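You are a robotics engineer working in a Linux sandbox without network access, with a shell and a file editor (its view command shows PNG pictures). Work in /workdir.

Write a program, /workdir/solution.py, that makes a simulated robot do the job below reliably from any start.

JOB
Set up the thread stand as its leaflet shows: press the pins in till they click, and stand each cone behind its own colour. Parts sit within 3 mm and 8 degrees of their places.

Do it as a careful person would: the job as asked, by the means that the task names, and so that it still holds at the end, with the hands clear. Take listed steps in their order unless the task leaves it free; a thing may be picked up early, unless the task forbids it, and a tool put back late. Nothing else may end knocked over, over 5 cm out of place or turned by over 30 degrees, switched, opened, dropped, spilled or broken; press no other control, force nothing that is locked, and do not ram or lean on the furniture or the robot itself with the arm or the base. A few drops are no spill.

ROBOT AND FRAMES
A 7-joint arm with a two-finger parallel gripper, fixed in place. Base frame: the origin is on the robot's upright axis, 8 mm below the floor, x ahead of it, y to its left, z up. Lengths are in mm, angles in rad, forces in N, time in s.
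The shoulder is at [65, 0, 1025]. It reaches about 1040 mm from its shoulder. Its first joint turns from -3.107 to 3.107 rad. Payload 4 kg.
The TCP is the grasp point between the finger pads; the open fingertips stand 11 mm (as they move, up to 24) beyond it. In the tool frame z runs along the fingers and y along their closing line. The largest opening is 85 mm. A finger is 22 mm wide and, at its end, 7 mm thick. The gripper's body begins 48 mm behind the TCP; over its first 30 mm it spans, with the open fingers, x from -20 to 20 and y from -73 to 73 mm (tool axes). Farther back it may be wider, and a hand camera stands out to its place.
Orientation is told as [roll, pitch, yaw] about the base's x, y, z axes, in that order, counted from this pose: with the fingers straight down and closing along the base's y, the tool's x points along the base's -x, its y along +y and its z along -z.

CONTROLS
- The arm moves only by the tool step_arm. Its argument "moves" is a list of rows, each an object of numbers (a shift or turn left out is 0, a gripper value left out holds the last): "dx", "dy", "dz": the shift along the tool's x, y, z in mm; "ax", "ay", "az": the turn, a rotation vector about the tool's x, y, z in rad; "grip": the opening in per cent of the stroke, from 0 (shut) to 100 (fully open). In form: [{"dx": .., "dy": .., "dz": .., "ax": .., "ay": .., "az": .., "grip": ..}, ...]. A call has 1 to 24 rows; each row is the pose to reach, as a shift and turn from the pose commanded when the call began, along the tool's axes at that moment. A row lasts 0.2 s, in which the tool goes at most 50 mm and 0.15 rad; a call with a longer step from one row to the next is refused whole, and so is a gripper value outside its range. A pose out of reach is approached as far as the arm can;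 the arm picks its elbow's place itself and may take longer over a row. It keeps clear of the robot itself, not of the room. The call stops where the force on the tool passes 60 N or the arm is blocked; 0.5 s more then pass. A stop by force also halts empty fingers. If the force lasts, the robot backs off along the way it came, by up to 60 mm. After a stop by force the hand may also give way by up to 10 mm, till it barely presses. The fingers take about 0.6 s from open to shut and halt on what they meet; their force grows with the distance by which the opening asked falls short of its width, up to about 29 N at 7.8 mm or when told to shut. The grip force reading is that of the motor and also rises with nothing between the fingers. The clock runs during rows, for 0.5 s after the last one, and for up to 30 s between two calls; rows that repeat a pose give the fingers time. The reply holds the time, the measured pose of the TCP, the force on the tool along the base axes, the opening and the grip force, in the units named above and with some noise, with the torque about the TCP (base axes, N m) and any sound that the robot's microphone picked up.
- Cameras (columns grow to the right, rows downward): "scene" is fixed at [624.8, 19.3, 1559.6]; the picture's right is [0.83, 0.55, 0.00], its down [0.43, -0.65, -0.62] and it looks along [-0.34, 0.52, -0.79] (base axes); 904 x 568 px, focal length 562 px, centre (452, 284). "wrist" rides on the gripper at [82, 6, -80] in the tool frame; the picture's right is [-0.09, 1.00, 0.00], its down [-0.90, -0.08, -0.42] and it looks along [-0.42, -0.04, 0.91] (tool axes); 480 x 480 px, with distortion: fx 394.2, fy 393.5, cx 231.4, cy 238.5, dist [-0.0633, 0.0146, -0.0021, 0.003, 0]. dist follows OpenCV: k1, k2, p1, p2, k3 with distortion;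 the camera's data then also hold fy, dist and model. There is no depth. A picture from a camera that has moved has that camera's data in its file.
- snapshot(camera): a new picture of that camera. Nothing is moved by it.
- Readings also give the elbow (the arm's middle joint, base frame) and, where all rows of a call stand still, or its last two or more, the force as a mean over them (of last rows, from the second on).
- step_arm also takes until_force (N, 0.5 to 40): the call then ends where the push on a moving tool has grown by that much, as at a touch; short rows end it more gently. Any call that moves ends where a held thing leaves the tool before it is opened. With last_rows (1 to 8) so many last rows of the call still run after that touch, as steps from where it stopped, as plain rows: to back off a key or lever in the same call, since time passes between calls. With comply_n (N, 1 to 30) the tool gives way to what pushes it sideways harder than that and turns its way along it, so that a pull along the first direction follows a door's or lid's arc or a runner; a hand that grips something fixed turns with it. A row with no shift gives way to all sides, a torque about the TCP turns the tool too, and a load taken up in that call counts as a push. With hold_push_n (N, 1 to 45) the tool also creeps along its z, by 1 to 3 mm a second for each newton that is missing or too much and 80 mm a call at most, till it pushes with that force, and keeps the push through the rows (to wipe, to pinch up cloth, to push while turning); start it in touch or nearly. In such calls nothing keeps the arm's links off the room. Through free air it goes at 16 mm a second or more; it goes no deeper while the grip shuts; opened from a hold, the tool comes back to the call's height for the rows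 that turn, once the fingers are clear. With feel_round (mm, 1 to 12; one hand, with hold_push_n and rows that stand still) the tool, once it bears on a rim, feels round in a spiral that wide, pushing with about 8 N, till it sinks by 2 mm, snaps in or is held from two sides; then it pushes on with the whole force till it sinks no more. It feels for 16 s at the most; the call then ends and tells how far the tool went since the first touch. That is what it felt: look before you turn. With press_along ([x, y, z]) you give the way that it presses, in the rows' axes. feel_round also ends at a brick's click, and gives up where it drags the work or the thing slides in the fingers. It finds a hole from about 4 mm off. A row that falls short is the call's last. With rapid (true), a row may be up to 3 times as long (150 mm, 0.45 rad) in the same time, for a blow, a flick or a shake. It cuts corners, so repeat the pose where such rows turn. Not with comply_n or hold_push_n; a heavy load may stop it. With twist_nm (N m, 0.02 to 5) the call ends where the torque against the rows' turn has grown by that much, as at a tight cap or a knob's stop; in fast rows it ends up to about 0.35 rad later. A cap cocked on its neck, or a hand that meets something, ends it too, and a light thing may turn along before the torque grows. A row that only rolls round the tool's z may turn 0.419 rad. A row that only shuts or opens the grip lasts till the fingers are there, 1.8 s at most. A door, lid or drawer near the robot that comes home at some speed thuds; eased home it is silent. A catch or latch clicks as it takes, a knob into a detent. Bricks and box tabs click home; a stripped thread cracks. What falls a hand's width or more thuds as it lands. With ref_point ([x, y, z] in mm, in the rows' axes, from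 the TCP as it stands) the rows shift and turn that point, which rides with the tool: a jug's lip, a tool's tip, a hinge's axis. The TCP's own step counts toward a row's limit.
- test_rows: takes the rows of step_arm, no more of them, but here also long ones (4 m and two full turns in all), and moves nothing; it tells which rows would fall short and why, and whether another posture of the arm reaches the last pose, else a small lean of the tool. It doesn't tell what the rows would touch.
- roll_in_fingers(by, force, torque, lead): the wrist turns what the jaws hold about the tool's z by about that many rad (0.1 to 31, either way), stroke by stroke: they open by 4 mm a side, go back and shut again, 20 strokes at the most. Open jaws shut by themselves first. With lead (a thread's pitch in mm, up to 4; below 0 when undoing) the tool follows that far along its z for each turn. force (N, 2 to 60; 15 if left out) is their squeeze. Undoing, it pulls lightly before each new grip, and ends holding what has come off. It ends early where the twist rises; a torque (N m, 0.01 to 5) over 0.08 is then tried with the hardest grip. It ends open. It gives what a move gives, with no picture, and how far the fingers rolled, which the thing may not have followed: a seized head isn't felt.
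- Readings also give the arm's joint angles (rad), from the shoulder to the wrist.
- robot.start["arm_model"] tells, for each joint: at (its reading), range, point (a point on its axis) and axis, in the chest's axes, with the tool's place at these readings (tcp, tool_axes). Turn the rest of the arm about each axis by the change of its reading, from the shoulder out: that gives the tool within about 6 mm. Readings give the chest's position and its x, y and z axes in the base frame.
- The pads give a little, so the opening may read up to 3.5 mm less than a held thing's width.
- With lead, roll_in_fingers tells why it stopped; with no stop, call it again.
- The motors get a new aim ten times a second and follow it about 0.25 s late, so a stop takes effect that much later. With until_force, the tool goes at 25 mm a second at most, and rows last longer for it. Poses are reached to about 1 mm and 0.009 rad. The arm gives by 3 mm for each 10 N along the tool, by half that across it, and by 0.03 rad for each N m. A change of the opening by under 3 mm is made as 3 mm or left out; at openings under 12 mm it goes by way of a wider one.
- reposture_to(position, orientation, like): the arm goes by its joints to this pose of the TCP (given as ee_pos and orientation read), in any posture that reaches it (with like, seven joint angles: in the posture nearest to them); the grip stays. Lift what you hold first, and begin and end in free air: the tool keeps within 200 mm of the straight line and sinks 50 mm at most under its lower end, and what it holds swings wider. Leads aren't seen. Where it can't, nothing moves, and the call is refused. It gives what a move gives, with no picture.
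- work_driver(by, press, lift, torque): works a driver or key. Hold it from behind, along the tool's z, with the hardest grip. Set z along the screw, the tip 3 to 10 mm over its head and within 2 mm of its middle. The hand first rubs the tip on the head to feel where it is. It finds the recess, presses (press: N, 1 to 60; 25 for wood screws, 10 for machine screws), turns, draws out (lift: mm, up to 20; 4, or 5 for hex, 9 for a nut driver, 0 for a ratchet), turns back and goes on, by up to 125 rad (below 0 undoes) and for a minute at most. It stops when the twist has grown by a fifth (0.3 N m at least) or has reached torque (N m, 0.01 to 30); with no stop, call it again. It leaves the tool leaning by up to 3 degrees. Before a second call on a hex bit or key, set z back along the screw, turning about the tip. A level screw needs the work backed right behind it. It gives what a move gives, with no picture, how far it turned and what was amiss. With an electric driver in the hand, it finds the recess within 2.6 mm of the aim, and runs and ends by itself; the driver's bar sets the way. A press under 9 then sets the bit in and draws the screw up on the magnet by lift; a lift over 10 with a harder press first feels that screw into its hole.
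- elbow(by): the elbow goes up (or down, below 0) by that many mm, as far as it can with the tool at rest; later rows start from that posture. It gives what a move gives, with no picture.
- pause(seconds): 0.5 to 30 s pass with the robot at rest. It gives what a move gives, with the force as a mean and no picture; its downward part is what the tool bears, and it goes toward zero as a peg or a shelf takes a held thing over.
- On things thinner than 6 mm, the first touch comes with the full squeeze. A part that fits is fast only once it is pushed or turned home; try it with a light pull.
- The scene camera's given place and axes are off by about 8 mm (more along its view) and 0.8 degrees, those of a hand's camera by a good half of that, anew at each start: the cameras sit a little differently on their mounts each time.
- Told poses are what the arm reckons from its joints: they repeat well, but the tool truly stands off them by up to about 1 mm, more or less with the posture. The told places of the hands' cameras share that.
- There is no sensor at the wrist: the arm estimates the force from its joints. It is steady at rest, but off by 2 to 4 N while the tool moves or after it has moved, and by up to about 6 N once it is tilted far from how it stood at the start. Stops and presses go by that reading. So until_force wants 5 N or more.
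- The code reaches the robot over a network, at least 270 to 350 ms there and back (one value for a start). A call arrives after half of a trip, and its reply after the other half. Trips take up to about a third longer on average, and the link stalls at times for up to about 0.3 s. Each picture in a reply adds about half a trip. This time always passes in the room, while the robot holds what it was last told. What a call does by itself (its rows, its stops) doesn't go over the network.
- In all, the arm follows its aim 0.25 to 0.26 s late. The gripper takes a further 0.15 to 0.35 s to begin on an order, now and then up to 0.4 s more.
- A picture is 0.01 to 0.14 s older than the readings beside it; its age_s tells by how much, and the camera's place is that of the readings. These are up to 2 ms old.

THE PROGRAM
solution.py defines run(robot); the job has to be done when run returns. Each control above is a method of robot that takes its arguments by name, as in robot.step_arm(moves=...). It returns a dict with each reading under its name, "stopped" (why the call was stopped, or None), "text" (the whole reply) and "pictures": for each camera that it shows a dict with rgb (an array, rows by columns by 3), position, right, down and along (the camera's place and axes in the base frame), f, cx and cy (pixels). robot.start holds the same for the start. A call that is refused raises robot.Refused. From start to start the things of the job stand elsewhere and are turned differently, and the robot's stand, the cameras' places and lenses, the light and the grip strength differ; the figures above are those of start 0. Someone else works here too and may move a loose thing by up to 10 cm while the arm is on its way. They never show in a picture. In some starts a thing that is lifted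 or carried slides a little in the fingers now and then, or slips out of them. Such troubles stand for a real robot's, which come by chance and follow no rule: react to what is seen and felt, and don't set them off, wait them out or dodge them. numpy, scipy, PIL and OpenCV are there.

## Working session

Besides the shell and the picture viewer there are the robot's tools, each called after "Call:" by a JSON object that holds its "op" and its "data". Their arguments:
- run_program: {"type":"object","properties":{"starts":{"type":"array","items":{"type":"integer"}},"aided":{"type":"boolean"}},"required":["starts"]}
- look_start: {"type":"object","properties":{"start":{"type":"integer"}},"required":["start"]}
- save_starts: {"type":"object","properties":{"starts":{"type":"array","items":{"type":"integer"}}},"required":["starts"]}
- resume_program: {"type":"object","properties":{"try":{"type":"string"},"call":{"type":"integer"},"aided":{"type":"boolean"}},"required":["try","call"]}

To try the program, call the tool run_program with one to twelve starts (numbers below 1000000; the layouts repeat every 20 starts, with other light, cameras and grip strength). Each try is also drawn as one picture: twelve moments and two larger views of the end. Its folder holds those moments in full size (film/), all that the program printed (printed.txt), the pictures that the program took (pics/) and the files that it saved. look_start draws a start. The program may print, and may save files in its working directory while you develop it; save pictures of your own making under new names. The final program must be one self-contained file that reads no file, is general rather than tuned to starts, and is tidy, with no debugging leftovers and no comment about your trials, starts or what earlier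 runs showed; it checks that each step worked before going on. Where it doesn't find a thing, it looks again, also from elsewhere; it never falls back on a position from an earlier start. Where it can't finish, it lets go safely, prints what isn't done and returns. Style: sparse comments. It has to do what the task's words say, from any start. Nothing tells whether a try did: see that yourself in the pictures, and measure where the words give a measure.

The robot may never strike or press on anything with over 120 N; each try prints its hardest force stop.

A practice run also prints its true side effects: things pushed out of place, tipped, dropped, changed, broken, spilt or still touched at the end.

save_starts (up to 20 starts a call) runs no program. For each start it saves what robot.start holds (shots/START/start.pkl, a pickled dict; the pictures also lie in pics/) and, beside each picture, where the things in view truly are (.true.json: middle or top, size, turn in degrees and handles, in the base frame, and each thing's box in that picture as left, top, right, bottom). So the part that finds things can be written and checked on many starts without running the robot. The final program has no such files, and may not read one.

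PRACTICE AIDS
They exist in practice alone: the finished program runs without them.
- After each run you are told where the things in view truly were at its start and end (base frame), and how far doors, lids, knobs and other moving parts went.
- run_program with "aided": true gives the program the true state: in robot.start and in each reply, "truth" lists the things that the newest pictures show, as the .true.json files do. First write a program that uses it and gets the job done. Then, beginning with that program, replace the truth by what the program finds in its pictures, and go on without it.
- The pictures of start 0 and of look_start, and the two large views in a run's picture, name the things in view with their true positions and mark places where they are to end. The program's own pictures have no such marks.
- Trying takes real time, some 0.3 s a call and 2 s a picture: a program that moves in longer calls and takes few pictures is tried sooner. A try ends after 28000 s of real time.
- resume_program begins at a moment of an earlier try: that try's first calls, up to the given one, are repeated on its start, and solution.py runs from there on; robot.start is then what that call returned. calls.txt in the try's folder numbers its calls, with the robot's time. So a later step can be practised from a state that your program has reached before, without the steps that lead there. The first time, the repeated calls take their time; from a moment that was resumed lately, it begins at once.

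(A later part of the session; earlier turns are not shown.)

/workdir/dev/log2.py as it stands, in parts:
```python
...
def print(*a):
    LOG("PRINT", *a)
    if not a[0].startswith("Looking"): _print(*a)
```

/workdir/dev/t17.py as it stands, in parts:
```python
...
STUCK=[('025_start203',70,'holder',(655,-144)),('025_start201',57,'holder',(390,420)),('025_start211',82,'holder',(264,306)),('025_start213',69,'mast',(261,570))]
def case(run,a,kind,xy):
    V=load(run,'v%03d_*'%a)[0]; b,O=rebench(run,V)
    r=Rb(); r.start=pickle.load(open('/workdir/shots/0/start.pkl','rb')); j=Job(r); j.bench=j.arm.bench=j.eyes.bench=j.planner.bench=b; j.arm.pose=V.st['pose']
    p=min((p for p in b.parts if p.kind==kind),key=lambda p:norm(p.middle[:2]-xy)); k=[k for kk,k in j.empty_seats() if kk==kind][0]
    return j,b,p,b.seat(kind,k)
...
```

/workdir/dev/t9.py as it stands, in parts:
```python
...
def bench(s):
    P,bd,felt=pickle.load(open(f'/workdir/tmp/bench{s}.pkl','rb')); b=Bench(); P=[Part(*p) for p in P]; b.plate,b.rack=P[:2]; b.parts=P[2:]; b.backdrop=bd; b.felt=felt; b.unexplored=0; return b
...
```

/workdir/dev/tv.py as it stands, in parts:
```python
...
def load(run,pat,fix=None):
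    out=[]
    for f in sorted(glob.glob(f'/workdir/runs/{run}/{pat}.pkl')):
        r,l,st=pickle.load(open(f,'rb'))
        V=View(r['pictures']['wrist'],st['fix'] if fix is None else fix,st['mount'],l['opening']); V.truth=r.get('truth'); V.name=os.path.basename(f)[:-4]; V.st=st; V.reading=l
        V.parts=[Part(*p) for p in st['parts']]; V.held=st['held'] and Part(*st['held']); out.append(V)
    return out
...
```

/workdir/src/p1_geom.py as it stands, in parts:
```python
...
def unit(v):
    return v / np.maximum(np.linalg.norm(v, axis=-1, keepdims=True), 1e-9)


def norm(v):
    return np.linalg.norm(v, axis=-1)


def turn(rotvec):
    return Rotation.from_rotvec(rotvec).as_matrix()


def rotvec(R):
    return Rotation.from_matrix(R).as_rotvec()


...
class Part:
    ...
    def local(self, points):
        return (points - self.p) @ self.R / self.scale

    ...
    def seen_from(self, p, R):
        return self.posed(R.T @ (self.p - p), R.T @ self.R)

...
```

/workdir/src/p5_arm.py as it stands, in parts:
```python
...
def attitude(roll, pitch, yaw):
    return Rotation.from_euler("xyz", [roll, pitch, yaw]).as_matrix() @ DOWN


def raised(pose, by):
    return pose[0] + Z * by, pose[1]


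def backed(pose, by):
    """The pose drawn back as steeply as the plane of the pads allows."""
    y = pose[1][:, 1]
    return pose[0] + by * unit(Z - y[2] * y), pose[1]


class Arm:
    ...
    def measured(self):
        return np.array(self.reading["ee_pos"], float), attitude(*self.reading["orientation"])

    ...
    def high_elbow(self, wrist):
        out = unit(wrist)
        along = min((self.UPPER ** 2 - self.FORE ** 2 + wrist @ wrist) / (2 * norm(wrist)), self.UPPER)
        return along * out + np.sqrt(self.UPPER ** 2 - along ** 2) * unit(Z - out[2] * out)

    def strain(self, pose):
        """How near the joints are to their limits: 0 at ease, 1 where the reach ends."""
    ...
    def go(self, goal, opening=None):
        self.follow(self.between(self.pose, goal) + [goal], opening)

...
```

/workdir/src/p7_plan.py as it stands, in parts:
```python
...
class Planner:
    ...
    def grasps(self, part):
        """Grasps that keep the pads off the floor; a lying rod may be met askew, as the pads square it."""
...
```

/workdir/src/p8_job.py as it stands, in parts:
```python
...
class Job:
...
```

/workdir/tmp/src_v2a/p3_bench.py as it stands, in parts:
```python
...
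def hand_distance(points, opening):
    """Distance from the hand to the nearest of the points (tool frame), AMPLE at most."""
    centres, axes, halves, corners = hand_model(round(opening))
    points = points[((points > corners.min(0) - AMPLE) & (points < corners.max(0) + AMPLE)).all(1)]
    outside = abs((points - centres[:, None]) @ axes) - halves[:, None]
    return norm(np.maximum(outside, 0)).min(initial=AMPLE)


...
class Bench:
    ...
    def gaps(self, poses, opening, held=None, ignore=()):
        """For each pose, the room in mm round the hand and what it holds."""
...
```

```bash
cd /workdir && cat src/p7_plan.py src/p8_job.py
```

```text
Grasp = namedtuple("Grasp", "cost pose width opening")
LEANS = np.radians([0, 8, -8, 15, -15, 22, -22, 30, -30, 42, -42, 55, -55])


def turns(part):
    """The part's axes, in each of the ways that it can be turned about its own z."""
    ways = KIT[part.kind].ways
    level = np.arctan2(part.R[2, 1], part.R[2, 0]) if ways > 4 and part.tilt > 0.1 else 0
    return [part.R @ turn(Z * (level + 2 * np.pi * k / ways)) for k in range(ways)]


def between_pads(held):
    """The part (tool frame) as the closing fingers square and centre it."""
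    axes = [Q[:, 1] for Q in turns(held)] + [held.R[:, 2], -held.R[:, 2]]
    across = max(axes, key=lambda axis: axis[1])
    if KIT[held.kind].ways > 4 and abs(held.R[1, 2]) < 0.7:
        across = unit(Y - held.R[1, 2] * held.R[:, 2])
    held = held.nudged(np.r_[0, 0, 0, swing(across, Y)], PAD * Z)
    return held.posed(held.p - held.middle * Y, held.R)


def holds(part):
    """Ways to take the part: a cost, the closing line and the point between the pads."""
    height = part.shape.height
    spots = [(0, Z * KIT[part.kind].hold)]
    if part.kind == "bar":
        spots += [(8, spots[0][1] + X * x) for x in (-66, 66)]
    elif part.lying:
        spots = [(cost, Z * share * height) for cost, share in ((0, 0.52), (0.2, 0.72), (0.6, 0.3))]
    ways = [(cost, Q[:, 1], part.at(spot)) for cost, spot in spots for Q in turns(part)]
    if part.lying and part.kind in ("pin", "holder"):
        side = unit(np.cross(Z, part.R[:, 2]))
        ways += [(1 + abs(x) / 20, sign * part.R[:, 2], part.middle + x * side) for sign in (1, -1) for x in (0, 8, -8)]
    if part.lying and part.kind == "bar":
        ways += [(0, sign * part.R[:, 2], part.at([x, 0, 7])) for sign in (1, -1) for x in (-66, 66)]
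    return [way for way in ways if abs(way[1][2]) < 0.6]


class Planner:
    """Chooses how to take a part so that the hand has room both there and where it goes."""

    def __init__(self, arm):
        self.arm, self.bench = arm, arm.bench

    def awkwardness(self, pose):
        lean = self.arm.lean_and_yaw(pose)
        return 0.75 * norm(lean[:3]) ** 2 + 0.06 * norm(lean - self.arm.lean_and_yaw(self.arm.pose))

    def effort(self, pose, width, opening, part, rise):
        """How hard it is on joints and room to come down to this pose from that far above."""
        strain = max(self.arm.strain(pose), self.arm.strain(backed(pose, rise)))
        if strain > 0.95:
            return np.inf
        gap = self.bench.gaps([pose], width, ignore=[part])[0]
        if gap > TIGHT:
            column = [backed(pose, h) for h in (0, 12, 25, 40, APPROACH)]
            column += [raised(column[-1], h) for h in (25, 55, 90, 130)]
            gap = min(gap, *self.bench.gaps(column, opening, ignore=[part]))
        return strain ** 2 + 5 * max(0, 1 - gap / 16) ** 3 if gap > TIGHT + 0.5 else np.inf

    def grasps(self, part):
        """Grasps that keep the pads off the floor; a lying rod may be met askew, as the pads square it."""
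        skews = (0, 0.35, -0.35, 0.7, -0.7) if part.lying and part.kind in ("pin", "mast") else (0,)
        for (cost, square_on, point), skew in itertools.product(holds(part), skews):
            skin, y = part.skin - point, turn(Z * skew) @ square_on
            width = 2 * abs(skin[norm(np.cross(skin, square_on)) < 14] @ square_on).max()
            down, span = unit(y[2] * y - Z), (width + 22 * abs(np.sin(skew))) / np.cos(skew)
            for lean, play in itertools.product(LEANS, (15, 8)):
                R = np.array([np.cross(y, down), y, down]).T @ turn(Y * lean)
                p, opening = point - min(PAD, fingertip(width) - 7) * R[:, 2], min(span + play, 85)
                tips = p + np.array([hand_model(round(w))[3][:16] for w in (width, opening)]) @ R.T
                lift = max(0, (1 if part.lying else 2.5) - (tips[..., 2] - self.bench.floor(tips, 3)).min())
                depth = point[2] - lift - tips[0, :, 2].reshape(2, 8).min(1).max()
                if depth > 2.8:
                    pose = p + Z * lift, R
                    extra = self.awkwardness(pose) + 0.5 * (play < 10) + 0.15 * max(0, 7 - depth) + 6 * abs(skew)
                    yield Grasp(cost + extra, pose, width, opening)

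    def best_put(self, held, goal, width, part=None):
        """The cost and the tool's pose for setting what is held on the goal."""
        rise = HOVER + KIT[goal.kind].travel * (not goal.lying)
        poses = [(goal.p - R @ held.p, R) for Q in turns(goal) for R in [Q @ held.R.T]]
        costs = [self.awkwardness(pose) + self.effort(pose, width, min(width + PLAY, 85), part, rise) for pose in poses]
        return min(costs), poses[np.argmin(costs)]

    def best_grasp(self, part, goal, instead_of=None):
        """The easiest grasp that also suits the goal; its cost is infinite where there is none."""
        best, puts, itself = Grasp(np.inf, None, 0, 0), {}, instead_of or part
        for grasp in sorted(self.grasps(part), key=lambda grasp: grasp.cost):
            if grasp.cost >= best.cost:
                break
            met = part.seen_from(*grasp.pose)
            held = between_pads(met)
            alike = tuple(np.r_[held.p, 50 * held.R[:, 2]].round())
            if grasp.cost + puts.get(alike, 0) >= best.cost or hand_distance(met.skin, grasp.opening) < 2:
                continue
            cost = grasp.cost + self.effort(*grasp[1:], itself, APPROACH)
            if cost < best.cost and alike not in puts:
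                puts[alike] = self.best_put(held, goal, grasp.width, itself)[0]
            if cost + puts.get(alike, 0) < best.cost:
                best = grasp._replace(cost=cost + puts[alike])
        return best

    def rests(self, part):
        """Ways to set the part down in the open; a bar on its side is tipped upright on the rack."""
        bench = self.bench
        spot, stance = bench.clearing(part), turn(Y * KIT[part.kind].repose)
        if part.kind == "bar" and part.lying:
            spot, stance = bench.rack.at(np.mean(KIT["pin"].stores, 0)), turn(X * 0.55)
        stances = [turn(Z * k * np.pi / 4) @ stance for k in range(8)]
        if part.kind in ("holder", "cone") or not part.lying:
            stances.append(np.eye(3))
        rests = [part.posed(spot, bench.rack.R @ R) for R in stances]
        rests = [bench.rested(rest.posed(2 * spot - rest.middle, rest.R)) for rest in rests]
        cloud = KDTree(np.vstack([bench.backdrop] + [other.skin for other in bench.others(part, bench.rack)]))
        return [rest.posed(rest.p + 2 * Z, rest.R) for rest in rests if cloud.query(rest.skin)[0].min() > 12]

    def plan(self, part, seat):
        """A grasp that leads to the seat, else a grasp and a place from which one will."""
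        if part.kind == "pin" and part.lying:
            ends = part, part.turned(part.R[:, 1] * np.pi)
            part.adopt(min(ends, key=lambda pin: self.best_grasp(pin, seat, part).cost))
        grasp = self.best_grasp(part, seat)
        if grasp.cost < np.inf:
            return grasp, None
        onward = [(self.best_grasp(rest, seat, part).cost, rest) for rest in self.rests(part)]
        for cost, rest in sorted(onward, key=lambda choice: choice[0]):
            grasp = self.best_grasp(part, rest)
            if cost + grasp.cost < np.inf:
                return grasp, rest
        raise Trouble(f"the hand cannot get at the {part.kind}")


HOPS = [r * turn(Z * 2 * np.pi * k / n) @ X for r, n in ((0, 2), (0.9, 5), (1.8, 8)) for k in range(n)]
SUPPORTS = {"holder": "pin", "bar": "mast"}
PATIENCE = 8


class Job:
    def __init__(self, robot):
        self.bench = Bench()
        self.arm = Arm(robot, self.bench)
        self.eyes, self.planner = Eyes(self.arm), Planner(self.arm)

    def empty_seats(self):
        """The seats still to fill, in the leaflet's order; inner cones go before outer ones."""
        return [(kind, k) for kind, spec in KIT.items()
                for k in ((1, 2, 3, 0) if kind == "cone" else range(len(spec.seats))) if not self.bench.seated(kind, k)]

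    def cones_by_dot(self):
        cones = [part for part in self.bench.parts if part.kind == "cone"]
        if self.bench.missing("cone"):
            return {}
        return {k: cones[i] for k, i in pair_colours(self.eyes.dots, [cone.colour for cone in cones])}

    def choose(self):
        """The next part and its seat: first what has fallen on the plate, then what has most room."""
        bench, (kind, k) = self.bench, self.empty_seats()[0]
        pairs = [(part, k) for part in bench.loose() if part.kind == kind]
        if kind == "cone":
            pairs = [(cone, k) for k, cone in self.cones_by_dot().items() if cone.seat is None]
        if not pairs:
            raise Trouble(f"a {kind} is missing")

        def crowding(part):
            return sum(1 / (1 + norm(part.p - other.p)) ** 2 for other in bench.parts if other is not part)

        return min(pairs, key=lambda pair: (not over(PLATE, bench.plate.local(pair[0].skin)).any(),
                                            pair[1] != k, crowding(pair[0])))

    def pick(self, part, seat):
        """Takes the part; gives the place to set it down on if it can't go straight to the seat."""
        arm, bench = self.arm, self.bench
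        for _ in range(3):
            grasp, rest = self.planner.plan(part, seat)
            arm.travel(backed(grasp.pose, APPROACH), grasp.opening)
            seen = self.eyes.check_loose(part)
            shift, Q = norm(seen.middle - part.middle), seen.R @ part.R.T
            pose = seen.p + Q @ (grasp.pose[0] - part.p), Q @ grasp.pose[1]
            part.adopt(seen)
            if shift < 2.5:
                break
        arm.go(backed(pose, APPROACH - 8))
        if arm.touch(pose, 8) > 4:
            raise Trouble(f"the fingers met something on their way to the {part.kind}")
        arm.grip(0)
        if abs(arm.opening - grasp.width) > 1.5 + 0.1 * grasp.width:
            arm.grip(grasp.opening)
            raise Trouble(f"the fingers missed the {part.kind}")
        bench.parts.remove(part)
        bench.held = between_pads(part.seen_from(*arm.measured))
        arm.rise(45)
        return rest

    def release(self):
        self.bench.held = None
        self.arm.grip(self.arm.opening + PLAY)
        self.arm.rise(APPROACH + 15)

    def set_down(self, rests):
        """Puts the held part down in the easiest of these ways."""
        arm = self.arm
        self.eyes.check_held(arm.snap())
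        puts = [(*self.planner.best_put(arm.held, rest, arm.opening), rest) for rest in rests]
        cost, pose, rest = min(puts, key=lambda put: put[0], default=(np.inf, None, None))
        if cost == np.inf:
            rest = arm.held.carried(*arm.pose)
            rest = self.bench.rested(rest.posed(self.bench.clearing(rest) + rest.p - rest.middle, rest.R))
            pose = rest.p - arm.pose[1] @ arm.held.p, arm.pose[1]
        arm.travel(raised(pose, HOVER))
        arm.touch(raised(pose, -8), 6)
        rest = self.bench.rested(rest)
        self.bench.parts.append(rest)
        self.release()
        rest.adopt(self.eyes.close_look(rest)[0])

    def line_up(self, k):
        """Holds the part over its seat and measures both; gives the tool at the mouth and at home."""
        arm, bench = self.arm, self.bench
        kind, travel = arm.held.kind, KIT[arm.held.kind].travel
        for _ in range(3):
            planned = arm.held
            cost, pose = self.planner.best_put(planned, bench.seat(kind, k), arm.opening)
            if cost == np.inf:
                raise Trouble(f"the {kind} cannot be brought to its seat as it is held")
            hover = raised(pose, travel + HOVER)
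            if kind in ("mast", "bar") or kind == "holder" and planned.R[0, 2] > 0.2:
                # Straight above it, the part would hide its seat from the camera.
                hover = min([(hover[0] + d * hover[1][:, 1], hover[1]) for d in (22, -22)], key=arm.strain)
            arm.travel(hover)
            view = arm.snap()
            load = self.eyes.check_held(view)
            held = load.seen_from(*view.tool)
            if norm(held.skin - planned.skin).max() < 5:
                break
        if not self.eyes.check_plate([view], load):
            self.eyes.seek()
            raise Trouble("the stand's base is not where it was")
        seat, support = bench.seat(kind, k), bench.seated(SUPPORTS.get(kind), k)
        mouth = seat.at(Z * travel)
        if support:
            others = bench.others(support) + [load]
            seen = search(support, [view], [0, 0, 0, 0.04, 0.04, 0], support.p, others=others)
            seen = fit(seen, [view], [0.5, 0.5, 0.15, 0.03, 0.03, 0.01], support.p, others=others, prior=support)
            if kind == "bar" and seen.score < FAINT:
                support.seat = None
                raise Trouble("the mast has left its place")
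            mouth = seen.top if seen.score > FAINT else support.top
        R = pose[1] @ turn(swing(held.R[:, 2], planned.R[:, 2]))
        return [(foot - R @ held.p, R) for foot in (mouth, seat.p)]

    def press_in(self, entry, home):
        """Tells whether the pin went into its hole; a weak grip may leave it short of the click."""
        entered = self.arm.press(entry[0][2] - 3, most=18) < entry[0][2] - 2.5
        if entered:
            self.arm.press(home[0][2] - 2)
        return entered

    def slide_on(self, entry, home):
        """Tells whether the part went in at the mouth and on down to its seat."""
        pushes = (8, 2.5), (12, 2.5), (18, 2 + 0.1 * (entry[0][2] - home[0][2]))
        entered = self.arm.measured[0][2] < entry[0][2] - 5
        return entered and any(self.arm.touch(raised(home, -4), force) < 4 + slack for force, slack in pushes)

    def insert(self, k):
        """Tries the mouth at the aim, then round it; a miss shifts things, so it looks anew each time."""
        arm = self.arm
        finish = self.press_in if arm.held.kind == "pin" else self.slide_on
        for offset in HOPS:
            entry, home = [(p + share * offset, R) for (p, R), share in zip(self.line_up(k), (1, 0.5))]
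            arm.go(raised(entry, HOVER - 10))
            if arm.touch(raised(entry, 4), 8, slow=0) < 3:
                arm.touch(raised(entry, -8), 6)
                if finish(entry, home):
                    return self.release()
            arm.go(raised(arm.pose, max(10, entry[0][2] + 15 - arm.pose[0][2])))
        raise Trouble(f"the {arm.held.kind} did not go onto its seat")

    def press_home(self, k):
        """Presses a pin that stands in its hole with the shut fingertips."""
        arm, bench = self.arm, self.bench
        seat = bench.seat("pin", k)
        pin = on_seat(seat, self.eyes.inspect(seat), bench.others())
        if pin.score < FAINT or pin.p[2] > seat.p[2] + 11:
            raise Trouble("the pin is not in its hole")
        bench.parts.append(pin)
        under = Part("pin", pin.scale, Z * (fingertip(0) + norm(pin.top - pin.p)), DOWN)
        _, pose = self.planner.best_put(under, seat, 0, pin)
        arm.grip(0)
        arm.travel(raised(pose, 25))
        arm.touch(raised(pose, -3), 6)
        arm.press(pose[0][2] - 2.5)
        proud = arm.pose[0][2] - pose[0][2]
        arm.rise(APPROACH)
        if not arm.clicked and abs(proud) > 1.5:
            raise Trouble("the pin does not click home")
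        bench.parts.remove(pin)

    def install(self, part, k):
        bench, seat = self.bench, self.bench.seat(part.kind, k)
        self.arm.clicked = False
        if sits(part, seat):
            bench.parts.remove(part)
        else:
            rest = self.pick(part, seat)
            if rest:
                return self.set_down([rest])
            self.insert(k)
        if part.kind == "pin" and not self.arm.clicked:
            self.press_home(k)
        clicked = part.kind == "pin" and self.arm.clicked
        if not (clicked or self.eyes.check_seated(part.kind, k, [self.arm.snap()])):
            if not self.eyes.check_seated(part.kind, k, self.eyes.inspect(seat)):
                raise Trouble(f"the {part.kind} does not sit in its place")
        part.adopt(seat)
        part.seat = k
        bench.parts.append(part)

    def review(self):
        """Looks at all that still shows of the finished stand."""
        bench = self.bench
        views = self.eyes.sweep(((-60, 0, 1), (60, 0, 1.6)))
        self.eyes.check_plate(views)
        for part in bench.parts:
            if part.kind in ("cone", "bar") and not self.eyes.check_seated(part.kind, part.seat, views):
                part.seat = None
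                raise Trouble(f"the {part.kind} has left its place")

    def free_hand(self):
        """Backs off, and puts down whatever is held."""
        arm = self.arm
        arm.rise(APPROACH)
        if arm.held:
            self.set_down(self.planner.rests(arm.held.carried(*arm.pose)))

    def assemble(self):
        self.eyes.survey()
        tries, unsure = Counter(), False
        while self.empty_seats():
            left = len(self.empty_seats())
            tries[left] += 1
            if tries[left] > PATIENCE:
                raise Trouble("too many tries")
            try:
                if unsure:
                    self.free_hand()
                    self.eyes.seek()
                    unsure = False
                self.install(*self.choose())
                if not self.empty_seats():
                    self.review()
            except Trouble as trouble:
                print(f"Looking again: {trouble}.")
                unsure = True


def run(robot):
    job = Job(robot)
    try:
        job.assemble()
        print("The thread stand is set up.")
    except (Trouble, robot.Refused) as trouble:
        with contextlib.suppress(Trouble, robot.Refused):
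            job.free_hand()
        left = Counter(kind for kind, _ in job.empty_seats())
        print(f"Stopped: {trouble}. Not in place: " + ", ".join(f"{n} x {kind}" for kind, n in left.items()) + ".")
```

```bash
cd /workdir && cat dev/t17.py dev/t9.py dev/tv.py && cat dev/log.py dev/log2.py && cat mk.sh && cat tmp/ed.py && ls runs | tail -30
```

```text
from t12 import *
STUCK=[('025_start203',70,'holder',(655,-144)),('025_start201',57,'holder',(390,420)),('025_start211',82,'holder',(264,306)),('025_start213',69,'mast',(261,570))]
def case(run,a,kind,xy):
    V=load(run,'v%03d_*'%a)[0]; b,O=rebench(run,V)
    r=Rb(); r.start=pickle.load(open('/workdir/shots/0/start.pkl','rb')); j=Job(r); j.bench=j.arm.bench=j.eyes.bench=j.planner.bench=b; j.arm.pose=V.st['pose']
    p=min((p for p in b.parts if p.kind==kind),key=lambda p:norm(p.middle[:2]-xy)); k=[k for kk,k in j.empty_seats() if kk==kind][0]
    return j,b,p,b.seat(kind,k)
def why(j,p):
    b=j.bench; C=Counter(); best=[]
    for g in j.planner.grasps(p):
        hd=hand_distance(p.seen_from(*g.pose).skin,g.opening); st=max(j.arm.strain(g.pose),j.arm.strain(backed(g.pose,60)))
        g0=b.gaps([g.pose],g.width,ignore=[p])[0]; col=[backed(g.pose,h) for h in (0,12,25,40,60)]; col+=[raised(col[-1],h) for h in (25,55,90,130)]
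        g1=b.gaps(col,g.opening,ignore=[p]).min() if g0>0 else g0
        C['self'*int(hd<2)+' strain'*int(st>.95)+' gap0'*int(g0<=3)+' gap1'*int(g0>3>=g1)]+=1
        best.append((round(min(g0,g1),1),round(st,2),round(hd,1),round(g.width),round(g.opening),(g.pose[1][:,2]@b.rack.R).round(2)))
    print(p.kind,b.rack.local(p.middle).round(),(p.R[:,2]@b.rack.R).round(2),dict(C))
    for x in sorted([x for x in best if x[2]>=2],key=lambda x:-min(x[0],6)+10*max(0,x[1]-.9))[:3]: print('   ',*x)
if __name__=='__main__':
    ims=[]
    for c in STUCK:
        j,b,p,seat=case(*c); why(j,p)
        Vs=views(c[0],c[1],7); V=min(Vs,key=lambda V:norm(V.project(p.middle)-[240,200])); ims.append(crop(V,[p],340,pad=60,gamma=.9))
    mont(ims,4)
from tv import *
def bench(s):
    P,bd,felt=pickle.load(open(f'/workdir/tmp/bench{s}.pkl','rb')); b=Bench(); P=[Part(*p) for p in P]; b.plate,b.rack=P[:2]; b.parts=P[2:]; b.backdrop=bd; b.felt=felt; b.unexplored=0; return b
class Rb: pass
def job(s,b):
    r=Rb(); r.start=pickle.load(open(f'/workdir/shots/{s}/start.pkl','rb')); j=Job(r); j.bench=j.arm.bench=j.eyes.bench=j.planner.bench=b
    j.arm.pose=(b.rack.at([400,0,320]),attitude(0,.3,heading(b.rack.R[:,0])-1.57)); return j
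def rebench(run,V):
    O=load(run,'v0[01]*sweep',V.st['fix'])[:7] or load(run,'v0[01]*overview',V.st['fix'])[:7]; b=Bench(); b.plate,b.rack=V.parts[:2]; b.parts=V.parts[2:]; b.felt=felt_colour(O,b); b.backdrop=backdrop(O,b); b.unexplored=0
    for p in b.parts:
        for k in range(len(KIT[p.kind].seats)):
            if norm(b.seat(p.kind,k).p-p.p)<2: p.seat=k
    return b,O
if __name__=='__main__':
 for s in sys.argv[1:]:
    b=bench(s); j=job(s,b); A=j.arm; t=time.time(); o=[]
    for kind,k in j.empty_seats():
        try:
            part=j.choose()[0] if kind!='cone' else min((p for p in b.loose() if p.kind==kind),key=lambda p:norm(p.p-A.shoulder)); seat=b.seat(kind,k)
            g,rest=j.planner.plan(part,seat)
        except Trouble as e: o.append(str(e)); continue
        r1=A.route(A.pose,backed(g.pose,60),g.opening); held=part.seen_from(*g.pose); b.parts.remove(part); gap=b.gaps([g.pose],g.opening)[0]
        c,p=j.planner.best_put(held,seat,g.width); r2=A.route(raised(g.pose,45),raised(p,KIT[kind].travel+45),g.width,held)
        o.append('%s L%.0f w%.0f g%.0f%s'%(kind[0],np.degrees(np.arctan2(held.R[0,2],-held.R[2,2])),g.width,gap,'' if r1 and r2 and not rest else 'XXX'))
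        seat.seat=k; b.parts.append(seat); A.pose=raised(p,75)
    print(s,'%.2f'%b.rack.scale,'|'.join(o),'%.0fs'%(time.time()-t))
 for s,pat in ((4,'v01[678]*'),(7,'v02[345]*')):
    Vs=load(f'015_start{s}',pat); b,O=rebench(f'015_start{s}',Vs[0]); j=job(s,b); t=time.time()
    F=finds('pin',Vs,b,NEAR,True,O); print([(f.middle.round(),round(f.score,2),f.lying) for f in F[:3]],time.time()-t)
    b.parts.append(F[0]); g,rest=j.planner.plan(F[0],b.seat('pin',3)); print(g.cost,g.width,g.pose[1][:,2],rest and rest.p,time.time()-t)
import pickle,glob,sys,os,time
for f in sorted(glob.glob('/workdir/src/p[1-8]_*.py')): exec(compile(open(f).read(),f,'exec'))
np.set_printoptions(precision=2,suppress=True,linewidth=170)
def rot_of(o): return Rotation.from_euler('xyz',o).as_matrix()@DOWN
def loadv(run,pat,fix=np.zeros(6)):
    out=[]
    for f in sorted(glob.glob(f'/workdir/runs/{run}/{pat}.pkl')):
        r,l=pickle.load(open(f,'rb')); pic=r['pictures']['wrist']; V=View(pic); R=rot_of(l['orientation'])
        V=View(pic,fix,(R.T@(V.eye-l['ee_pos']),R.T@V.R),l['opening']); V.truth=r.get('truth'); V.name=os.path.basename(f)[:-4]; out.append(V)
    return out
def crop(V,parts,size=400,others=(),gamma=0.7,pad=14,around=None):
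    px=[V.outline(p,others)[1] for p in parts]; a=np.vstack(px) if around is None else V.project(around)
    if len(a)==0: return np.zeros((size,size,3),'u1')
    c=(a.min(0)+a.max(0))/2; h=(a.max(0)-a.min(0)).max()/2+pad; k=size/2/h
    M=np.array([[k,0,size/2-k*c[0]],[0,k,size/2-k*c[1]]])
    im=cv2.warpAffine((255*(V.rgb/255)**gamma)[...,::-1].copy(),M,(size,size),flags=cv2.INTER_CUBIC).clip(0,255).astype('u1')
    for q,col in zip(px,itertools.cycle([(0,0,255),(255,255,0),(0,255,255)])):
        for u in q@M[:,:2].T+M[:,2]: cv2.circle(im,(int(u[0]*8),int(u[1]*8)),7,col,-1,cv2.LINE_AA,3)
    cv2.putText(im,'%s %.2f'%(getattr(V,'name',''),parts[0].score),(3,12),0,0.4,(0,255,255),1)
    return im
def mont(ims,cols,out='/workdir/tmp/a.png'):
    ims=list(ims)
    while len(ims)%cols: ims.append(ims[0]*0)
    cv2.imwrite(out,np.vstack([np.hstack(ims[i:i+cols]) for i in range(0,len(ims),cols)]))
def load(run,pat,fix=None):
    out=[]
    for f in sorted(glob.glob(f'/workdir/runs/{run}/{pat}.pkl')):
        r,l,st=pickle.load(open(f,'rb'))
        V=View(r['pictures']['wrist'],st['fix'] if fix is None else fix,st['mount'],l['opening']); V.truth=r.get('truth'); V.name=os.path.basename(f)[:-4]; V.st=st; V.reading=l
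        V.parts=[Part(*p) for p in st['parts']]; V.held=st['held'] and Part(*st['held']); out.append(V)
    return out
def full(V,parts=(),size=480,label=''):
    im=np.ascontiguousarray(V.rgb[...,::-1].astype('u1'))
    for p in parts:
        for u in V.outline(p)[1]: cv2.circle(im,(int(u[0]*8),int(u[1]*8)),6,(0,0,255),-1,cv2.LINE_AA,3)
    im=cv2.resize(im,(size,size),interpolation=cv2.INTER_AREA); cv2.putText(im,label+V.name,(3,12),0,0.4,(0,255,255),1); return im


import pickle, sys, time, traceback
np.set_printoptions(precision=2, suppress=True, linewidth=170)
_snap = Arm.snap
def snap(self):
    r = self.robot.snapshot(camera="wrist")
    self.count = getattr(self, "count", -1) + 1
    f = sys._getframe(1)
    while f.f_code.co_name in ("look", "<listcomp>"): f = f.f_back
    self.truth = r.get("truth")
    b = self.bench
    st = lambda p: None if p is None else (p.kind, p.scale, p.p, p.R)
    name = f"v{self.count:03d}_{f.f_code.co_name}"
    pickle.dump((r, self.reading, dict(fix=self.fix, mount=self.mount, pose=self.pose, parts=[st(p) for p in b.others()], held=st(self.held))), open(name + ".pkl", "wb"))
    v = View(r["pictures"]["wrist"], self.fix, self.mount, self.opening)
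    v.name = name
    LOG(name)
    return v
Arm.snap = snap
_log = open("log.txt", "w")
def LOG(*a):
    _log.write(" ".join(map(str, a)) + "\n"); _log.flush()
_step = Arm.step
def step(self, poses, opening=None, **o):
    try:
        return _step(self, poses, opening, **o)
    finally:
        r = self.reading
        f = sys._getframe(1); names = []
        while f and len(names) < 3: names.append(f.f_code.co_name); f = f.f_back
        LOG("  ", "<".join(names), len(poses), o or "", f"t{r['time_s']} p{r['ee_pos']} o{r['orientation']} e{self.measured[0] - self.pose[0]} F{r['contact_force']} w{r['opening']}", "j", np.array(r["joint angles"]), (r["stopped"] or "")[:90],
            {k[:25]: v for k, v in r.items() if k.startswith(("heard", "out of", "the tool went"))} or "")
Arm.step = step
_fit = fit
def fit(part, views, sigma, *a, **k):
    r = _fit(part, views, sigma, *a, **k)
    n = sys._getframe(1).f_code.co_name
    if n not in ("settle", "finds", "<genexpr>"):
        ref = k.get("prior") or part
        LOG("     fit", n, r.kind, "score %.2f" % r.score, "mid", r.middle, "dfoot", r.p - ref.p, "dtop", r.top - ref.top, "tilt %.1f" % np.degrees(r.tilt))
    return r
def truth_near(arm, part):
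    T = [t for t in getattr(arm, "truth", None) or [] if part.kind in t["name"].split()[-1]]
    if T:
        t = min(T, key=lambda t: norm(part.middle - t["centre"]))
        return f"{t['centre']} tilt {t['tilt']} yaw {t['yaw']} truth-mine {t['centre'] - part.middle}"
def say(p): return f"{p.kind} {p.middle} s{p.score:.2f} tilt {np.degrees(p.tilt):.0f} axis {p.R[:, 2]}"
def wrap(cls, name, after=None, before=None):
    old = getattr(cls, name)
    def new(self, *a, **k):
        if before: before(self, *a, **k)
        r = old(self, *a, **k)
        if after: after(self, r, *a, **k)
        return r
    setattr(cls, name, new)
_on_seat = on_seat
def on_seat(seat, views, others):
    r = _on_seat(seat, views, others)
    n = sys._getframe(1).f_code.co_name
    if n != "seek": LOG("     fit", n, r.kind, "score %.2f" % r.score, "dmid", r.middle - seat.middle, "tilt %.1f" % np.degrees(r.tilt))
    return r
_hold = Eyes.check_held
def check_held(self, view):
    h = self.arm.held
    r = _hold(self, view)
    g = r.seen_from(*view.tool)
    LOG("  HOLD", "SLID" * (h is not self.arm.held), "fit check_held", r.kind, "score %.2f" % r.score, h.p, "->", g.p, "axis", h.R[:, 2], "->", g.R[:, 2], truth_near(self.arm, r))
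    return r
Eyes.check_held = check_held
wrap(Job, "install", before=lambda s, p, k: LOG("INSTALL", p.kind, k, "cpu %.0f" % time.process_time()))
def _entered(s, r, p, v):
    f = sys._getframe(2)
    if p in s.bench.parts: LOG("  FOUND", say(p))
wrap(Eyes, "close_look", lambda s, r, f: LOG("  INSPECT", say(f), "=>", say(r[0]), truth_near(s.arm, r[0])))
wrap(Eyes, "enter", _entered)
wrap(Eyes, "refresh", lambda s, r, v: LOG("  MISSING", [k for k in KIT if s.bench.missing(k)]))
wrap(Planner, "plan", lambda s, r, p, seat: LOG("  PLAN", "cost %.2f w %.1f/%.1f" % (r[0].cost, r[0].width, r[0].opening), "toolz", r[0].pose[1][:, 2], "uv", s.bench.rack.local(p.middle), r[1] and "REST " + say(r[1])))
_print = print
def print(*a):
    LOG("PRINT", *a)
    if not a[0].startswith("Looking"): _print(*a)
#!/bin/sh
# ./mk.sh [extra dev files]
cat /workdir/src/p[1-8]_*.py "$@" > /workdir/solution.py
def sub(f,a,b,n=1):
    f='/workdir/'+f; s=open(f).read(); assert s.count(a)>=1,(f,a); open(f,'w').write(s.replace(a,b,n))
def span(f,a,b,new):
    f='/workdir/'+f; s=open(f).read(); i=s.index(a); j=s.index(b,i) if b else len(s); open(f,'w').write(s[:i]+new+s[j:])
017_start8
018_start10
018_start14
018_start2
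018_start5
018_start6
018_start8
022_start1001
022_start102
022_start137
022_start139
022_start14
022_start142
022_start144
022_start145
022_start148
022_start149
023_start1001
023_start137
023_start14
023_start148
024_start1001
024_start145
024_start149
025_start200
025_start201
025_start203
025_start207
025_start211
025_start213
```

```bash
cd /workdir/dev && cat t12.py | head -30; cat > t18.py <<'EOF'
from t17 import *
def terms(A,pose):
    wrist, R = A.wrist(pose), pose[1]
    fore = unit(wrist - A.high_elbow(wrist))
    hinge = unit(np.cross(fore, R[:, 2]))
    bend, twist, roll = np.arccos(np.clip([fore @ R[:, 2], hinge @ unit(np.cross(Z, wrist)), -hinge @ R[:, 1]], -1, 1))
    return np.array([norm(wrist),bend,twist,roll])
j,b,p,seat=case(*STUCK[0])
print(j.arm.shoulder, p.p, norm((p.p-j.arm.shoulder)[:2]))
L=[]
for g in j.planner.grasps(p):
    hd=hand_distance(p.seen_from(*g.pose).skin,g.opening); st=max(j.arm.strain(g.pose),j.arm.strain(backed(g.pose,60)))
    g0=b.gaps([g.pose],g.width,ignore=[p])[0]; col=[backed(g.pose,h) for h in (0,12,25,40,60)]; col+=[raised(col[-1],h) for h in (25,55,90,130)]
    g1=b.gaps(col,g.opening,ignore=[p]).min() if g0>0 else g0
    L.append((round(min(g0,g1),1),round(g0,1),round(st,2),round(hd,1),round(g.opening),(g.pose[1][:,2]@b.rack.R).round(2),(g.pose[1][:,0]@b.rack.R).round(2),terms(j.arm,g.pose),terms(j.arm,backed(g.pose,60))))
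for x in sorted([x for x in L if x[0]>2],key=lambda x:x[2])[:14]: print(*x)
print()
for x in sorted([x for x in L if x[1]>2],key=lambda x:x[2])[:14]: print(*x)
for q in b.parts: print(q.kind,q.seat,b.rack.local(q.p))
print(b.rack.local(j.arm.shoulder))
st=pickle.load(open('/workdir/shots/0/start.pkl','rb')); print(st['arm_model'])
EOF
OMP_NUM_THREADS=1 python t18.py
```

```text
from t9 import *
CASES=[('015_start4',15,'pin'),('015_start7',22,'pin'),('017_start8',16,'pin'),('017_start6',103,'cone'),('017_start6',89,'cone'),('017_start6',16,'pin'),('017_start2',16,'pin'),('017_start2',40,'pin'),('017_start5',17,'pin'),('017_start5',44,'pin')]
def views(run,a,n): return [V for k in range(a,a+n) for V in load(run,'v%03d_s*'%k)]
def err(f,Vs):
    T=[t for V in Vs for t in V.truth if f.kind in t['name'].split()[-1]]; t=min(T,key=lambda t:norm(f.middle-t['centre'])); return t['centre']-f.middle
def tryplan(j,f):
    b=j.bench; t=time.time(); b.parts.append(f); k=[k for kind,k in j.empty_seats() if kind==f.kind][0]
    try:
        g,rest=j.planner.plan(f,b.seat(f.kind,k)); r='c%.1f w%.0f/%.0f lean %.0f gap %.1f %s'%(g.cost,g.width,g.opening,np.degrees(np.arccos(-g.pose[1][2,2])),b.gaps([g.pose],g.opening,ignore=[f])[0],'REST' if rest else '')
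        r+=' noroute'*(j.arm.route(j.arm.pose,backed(g.pose,60),g.opening) is None)
    except Trouble as e: r='NONE'
    b.parts.remove(f); return r+' %.0fs'%(time.time()-t)
if __name__=='__main__':
  for run,a,kind in CASES[int(sys.argv[1])::2]:
    Vs=views(run,a,7); b,O=rebench(run,Vs[0]); O=O+load(run,'v00*plate',Vs[0].st['fix']); t=time.time(); N=[news(V,O,b) for V in Vs]
    F=finds(lying_guesses(kind,N,b,NEAR),N,b)
    print(run,a,len(Vs),' | '.join('%.2f t%.0f %s'%(f.score,np.degrees(f.tilt),err(f,Vs).round(1)) for f in F[:2]),tryplan(job(run[9:],b),F[0]))
[  65.4   -0.5 1024.9] [ 656.17 -143.18  756.52] 607.7594576944053
9.6 9.6 1.04 7.6 42 [-0.26 -0.27 -0.93] [ 0.65  0.66 -0.37] [718.62   1.74   0.15   0.42] [725.17   1.88   0.16   0.44]
9.6 9.6 1.04 4.1 35 [-0.26 -0.27 -0.93] [ 0.65  0.66 -0.37] [718.62   1.74   0.15   0.42] [725.17   1.88   0.16   0.44]
10.6 10.6 1.29 7.5 42 [-0.18 -0.33 -0.93] [ 0.46  0.8  -0.37] [728.03   1.85   0.07   0.21] [734.46   2.05   0.08   0.23]
10.6 10.6 1.29 4.0 35 [-0.18 -0.33 -0.93] [ 0.46  0.8  -0.37] [728.03   1.85   0.07   0.21] [734.46   2.05   0.08   0.23]
8.0 9.0 1.49 7.4 41 [-0.09 -0.36 -0.93] [ 0.24  0.9  -0.37] [730.68   1.89   0.01   0.02] [737.04   2.1    0.01   0.02]
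7.0 9.0 1.49 3.9 34 [-0.09 -0.36 -0.93] [ 0.24  0.9  -0.37] [730.68   1.89   0.01   0.02] [737.04   2.1    0.01   0.02]
9.4 9.4 1.72 7.6 42 [-0.35 -0.36 -0.87] [ 0.61  0.61 -0.5 ] [754.8    2.09   0.22   0.46] [759.51   2.16   0.23   0.48]
9.4 9.4 1.72 4.1 35 [-0.35 -0.36 -0.87] [ 0.61  0.61 -0.5 ] [754.8    2.09   0.22   0.46] [759.51   2.16   0.23   0.48]
10.0 10.0 1.85 7.5 42 [-0.25 -0.44 -0.87] [ 0.43  0.75 -0.5 ] [766.83   2.12   0.11   0.22] [771.43   2.2    0.11   0.23]
10.0 10.0 1.85 4.0 35 [-0.25 -0.44 -0.87] [ 0.43  0.75 -0.5 ] [766.83   2.12   0.11   0.22] [771.43   2.2    0.11   0.23]
9.5 9.5 2.23 7.2 42 [-0.47 -0.48 -0.74] [-0.52 -0.53  0.67] [805.07   2.23   0.31   2.66] [806.58   2.3    0.33   2.63]
9.5 9.5 2.23 3.9 35 [-0.47 -0.48 -0.74] [-0.52 -0.53  0.67] [805.07   2.23   0.31   2.66] [806.58   2.3    0.33   2.63]
9.5 9.5 2.23 7.2 42 [-0.47 -0.48 -0.74] [ 0.52  0.53 -0.67] [805.07   2.23   0.31   0.48] [806.58   2.3    0.33   0.51]
9.5 9.5 2.23 3.9 35 [-0.47 -0.48 -0.74] [ 0.52  0.53 -0.67] [805.07   2.23   0.31   0.48] [806.58   2.3    0.33   0.51]

9.6 9.6 1.04 7.6 42 [-0.26 -0.27 -0.93] [ 0.65  0.66 -0.37] [718.62   1.74   0.15   0.42] [725.17   1.88   0.16   0.44]
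9.6 9.6 1.04 4.1 35 [-0.26 -0.27 -0.93] [ 0.65  0.66 -0.37] [718.62   1.74   0.15   0.42] [725.17   1.88   0.16   0.44]
10.6 10.6 1.29 7.5 42 [-0.18 -0.33 -0.93] [ 0.46  0.8  -0.37] [728.03   1.85   0.07   0.21] [734.46   2.05   0.08   0.23]
10.6 10.6 1.29 4.0 35 [-0.18 -0.33 -0.93] [ 0.46  0.8  -0.37] [728.03   1.85   0.07   0.21] [734.46   2.05   0.08   0.23]
8.0 9.0 1.49 7.4 41 [-0.09 -0.36 -0.93] [ 0.24  0.9  -0.37] [730.68   1.89   0.01   0.02] [737.04   2.1    0.01   0.02]
7.0 9.0 1.49 3.9 34 [-0.09 -0.36 -0.93] [ 0.24  0.9  -0.37] [730.68   1.89   0.01   0.02] [737.04   2.1    0.01   0.02]
9.4 9.4 1.72 7.6 42 [-0.35 -0.36 -0.87] [ 0.61  0.61 -0.5 ] [754.8    2.09   0.22   0.46] [759.51   2.16   0.23   0.48]
9.4 9.4 1.72 4.1 35 [-0.35 -0.36 -0.87] [ 0.61  0.61 -0.5 ] [754.8    2.09   0.22   0.46] [759.51   2.16   0.23   0.48]
10.0 10.0 1.85 7.5 42 [-0.25 -0.44 -0.87] [ 0.43  0.75 -0.5 ] [766.83   2.12   0.11   0.22] [771.43   2.2    0.11   0.23]
10.0 10.0 1.85 4.0 35 [-0.25 -0.44 -0.87] [ 0.43  0.75 -0.5 ] [766.83   2.12   0.11   0.22] [771.43   2.2    0.11   0.23]
9.5 9.5 2.23 7.2 42 [-0.47 -0.48 -0.74] [-0.52 -0.53  0.67] [805.07   2.23   0.31   2.66] [806.58   2.3    0.33   2.63]
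9.5 9.5 2.23 3.9 35 [-0.47 -0.48 -0.74] [-0.52 -0.53  0.67] [805.07   2.23   0.31   2.66] [806.58   2.3    0.33   2.63]
9.5 9.5 2.23 7.2 42 [-0.47 -0.48 -0.74] [ 0.52  0.53 -0.67] [805.07   2.23   0.31   0.48] [806.58   2.3    0.33   0.51]
9.5 9.5 2.23 3.9 35 [-0.47 -0.48 -0.74] [ 0.52  0.53 -0.67] [805.07   2.23   0.31   0.48] [806.58   2.3    0.33   0.51]
mast None [395.51  89.44   0.29]
cone None [-326.16  -42.2     0.43]
cone None [-215.5    71.79    0.93]
cone None [-237.02  -71.92    0.62]
cone None [-340.7    62.77    1.  ]
bar None [ 250.42 -127.04    0.47]
holder None [417.46 117.52   0.48]
pin 0 [-99.23 -13.38   6.  ]
pin 1 [-33.34 -13.82   6.  ]
pin 2 [ 32.8  -13.11   6.  ]
pin 3 [ 99.23 -13.27   6.  ]
holder 0 [-99.67 -14.11  18.  ]
holder 1 [-33.21 -13.3   18.  ]
holder 2 [ 32.94 -13.72  18.  ]
[ 246.91 -475.73  273.07]
{'at': [1.49854, 0.19862, -0.36303, 1.53153, 0.07016, 1.42489, 1.27426], 'range': [[-3.05433, 3.05433], [-2.19911, 2.19911], [-3.05433, 3.05433], [0.03491, 2.53073], [-3.05433, 3.05433], [-2.04204, 2.04204], [-3.05433, 3.05433]], 'point': [[60.0, 0.0, -128.4], [65.4, -0.4, 0.0], [74.7, 40.6, 206.2], [71.6, 80.2, 412.9], [5.7, 275.7, 383.0], [-24.9, 375.9, 367.5], [-25.2, 375.8, 200.1]], 'axis': [[0.0, 0.0, 1.0], [-0.9974, 0.0723, 0.0], [-0.0143, -0.1968, -0.9803], [-0.9575, -0.2797, 0.0701], [0.2872, -0.9467, 0.1458], [-0.957, -0.2902, 0.0007], [0.0006, 0.0006, 1.0]], 'slides': [False, False, False, False, False, False, False], 'tcp': [-25.3, 375.7, 58.0], 'tool_axes': [[-1.0, 0.0021, 0.0006], [0.0021, 1.0, -0.0006], [-0.0006, -0.0006, -1.0]]}
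```

```bash
cd /workdir && cat > dev/reach.py <<'EOF'


def run(robot):
    job = Job(robot); arm = job.arm
    job.bench.unexplored = 0
    for bearing, lean, zz in ((1.4, 0.0, 150), (1.4, 0.25, 120)):
        out = np.array([np.cos(bearing), np.sin(bearing), 0])
        R = turn(np.cross(Z, out) * lean) @ attitude(0, 0, bearing - np.pi)
        for d in (600, 700, 715, 722, 726, 729, 731, 733, 735, 738, 700):
            w = out * np.sqrt(d * d - zz * zz) + Z * zz + arm.shoulder + Z * 0
            w = out * np.sqrt(d * d - (zz+130) ** 2) + Z * (zz+130) + arm.shoulder
            Rr = turn(np.cross(Z, out) * (lean - 0.3)) @ attitude(0, 0, bearing - np.pi)
            pose = w + arm.HAND * Rr[:, 2], Rr
            try:
                arm.go(pose); msg = ""
            except Trouble as t:
                msg = str(t)[:150]
            print(d, "err", (arm.measured[0] - pose[0]).round(1), "%.3f" % norm(rotvec(arm.measured[1] @ pose[1].T)), np.round(arm.reading["joint angles"], 2), msg)
EOF
./mk.sh dev/reach.py
```

```text
(no output)
```

Call:
{"op": "run_program", "data": {"starts": [0], "aided": true}}

```text
start 0: the program ran to its end; ended at 36 s after 22 calls; force stops 0; side effects: none; picture: runs/026_start0/film.png
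truly, at the start (base frame, mm): cone holder middle [179.0, 503.0, 770.0], turned -151.0 degrees; pink thread cone middle [90.0, 840.0, 807.0], turned 155.0 degrees; cone holder middle [305.0, 661.0, 770.0], turned 97.0 degrees; teal thread cone middle [101.0, 687.0, 807.0], turned 127.0 degrees; cone holder middle [574.0, 470.0, 766.0], turned 94.0 degrees; orange thread cone middle [179.0, 741.0, 807.0], turned 145.0 degrees; cone holder middle [531.0, 372.0, 770.0], turned 50.0 degrees; purple thread cone middle [29.0, 745.0, 807.0], turned -81.0 degrees; square mast middle [588.0, 346.0, 842.0], turned -28.0 degrees; guide bar middle [438.0, 275.0, 768.0], turned -4.0 degrees; cone pin middle [466.0, 496.0, 793.0], turned 55.0 degrees; cone pin middle [498.0, 465.0, 793.0], turned 26.0 degrees; cone pin middle [529.0, 434.0, 793.0], turned -31.0 degrees; cone pin middle [561.0, 402.0, 793.0], turned 9.0 degrees
truly, at the end (base frame, mm): cone holder middle [179.0, 503.0, 770.0], turned -151.0 degrees; pink thread cone middle [90.0, 840.0, 807.0], turned 155.0 degrees; cone holder middle [305.0, 661.0, 770.0], turned 97.0 degrees; teal thread cone middle [101.0, 687.0, 807.0], turned 127.0 degrees; cone holder middle [574.0, 470.0, 766.0], turned 94.0 degrees; orange thread cone middle [179.0, 741.0, 807.0], turned 145.0 degrees; cone holder middle [531.0, 372.0, 770.0], turned 50.0 degrees; purple thread cone middle [29.0, 745.0, 807.0], turned -81.0 degrees; square mast middle [588.0, 346.0, 842.0], turned -28.0 degrees; guide bar middle [438.0, 275.0, 768.0], turned -4.0 degrees; cone pin middle [466.0, 496.0, 793.0], turned 55.0 degrees; cone pin middle [498.0, 465.0, 793.0], turned 26.0 degrees; cone pin middle [529.0, 434.0, 793.0], turned -31.0 degrees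; cone pin middle [561.0, 402.0, 793.0], turned 9.0 degrees; thread stand base middle [282.0, 561.0, 777.0], turned -45.0 degrees; thread stand project board middle [282.0, 561.0, 766.0], turned -45.0 degrees
600 err [ 0.2 -0.9 -0.6] 0.004 [ 1.42  0.56  0.06  1.25 -0.05  1.03  0.05] 
700 err [-0.  -0.  -0.1] 0.002 [ 1.4   0.9   0.06  0.62 -0.05  1.33  0.03] 
715 err [-0.3  0.2 -0.5] 0.002 [ 1.4   0.97  0.06  0.47 -0.06  1.41  0.03] 
722 err [-0.1 -0.3 -0.6] 0.006 [ 1.4   1.01  0.06  0.39 -0.06  1.45  0.02] 
726 err [-0.  -1.   0.4] 0.006 [ 1.4   1.03  0.06  0.33 -0.06  1.48  0.02] 
729 err [ 0.1 -0.3  0.3] 0.004 [ 1.4   1.06  0.06  0.26 -0.06  1.52  0.02] 
731 err [0.1 0.2 0.6] 0.004 [ 1.4   1.09  0.06  0.21 -0.06  1.55  0.02] 
733 err [ 0.7 -0.5  0.5] 0.004 [ 1.39  1.12  0.06  0.15 -0.07  1.58  0.02] 
735 err [ 0.  -0.3 -0.4] 0.005 [ 1.39  1.16  0.07  0.04 -0.07  1.64  0.  ] 
738 err [-0.2 -1.2 -0.6] 0.007 [ 1.39  1.16  0.09  0.04 -0.09  1.63  0.01] 
700 err [-0.3  0.5  0.9] 0.005 [ 1.41  0.89  0.08  0.63 -0.07  1.32  0.04] 
600 err [-0.3  0.1 -0.2] 0.003 [ 1.42  0.62  0.05  1.25 -0.04  1.23  0.04] 
700 err [0.3 0.3 0.2] 0.005 [ 1.4   0.94  0.05  0.62 -0.04  1.53  0.02] 
715 err [0.4 0.2 0.1] 0.005 [ 1.4   1.02  0.05  0.46 -0.05  1.62  0.02] 
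722 err [ 0. -0.  0.] 0.005 [ 1.4   1.06  0.05  0.37 -0.05  1.66  0.02] 
726 err [-0.8  0.4 -0.3] 0.006 [ 1.4   1.08  0.06  0.34 -0.05  1.68  0.02] 
729 err [-0.5 -0.3 -0.2] 0.006 [ 1.4   1.1   0.06  0.29 -0.05  1.7   0.02] 
731 err [ 0.  -0.3  0.2] 0.006 [ 1.4   1.12  0.06  0.25 -0.05  1.72  0.02] 
733 err [0.3 0.1 0.2] 0.004 [ 1.39  1.17  0.06  0.12 -0.06  1.8   0.01] 
735 err [-0.1 -0.4  0.3] 0.003 [ 1.39  1.21  0.08  0.04 -0.09  1.85  0.01] 
738 err [-0.9 -1.6 -1. ] 0.007 [ 1.4   1.21  0.19  0.03 -0.18  1.85  0.01] 
700 err [-0.6  0.8  0.2] 0.004 [ 1.44  0.94  0.19  0.62 -0.16  1.54  0.07]
```

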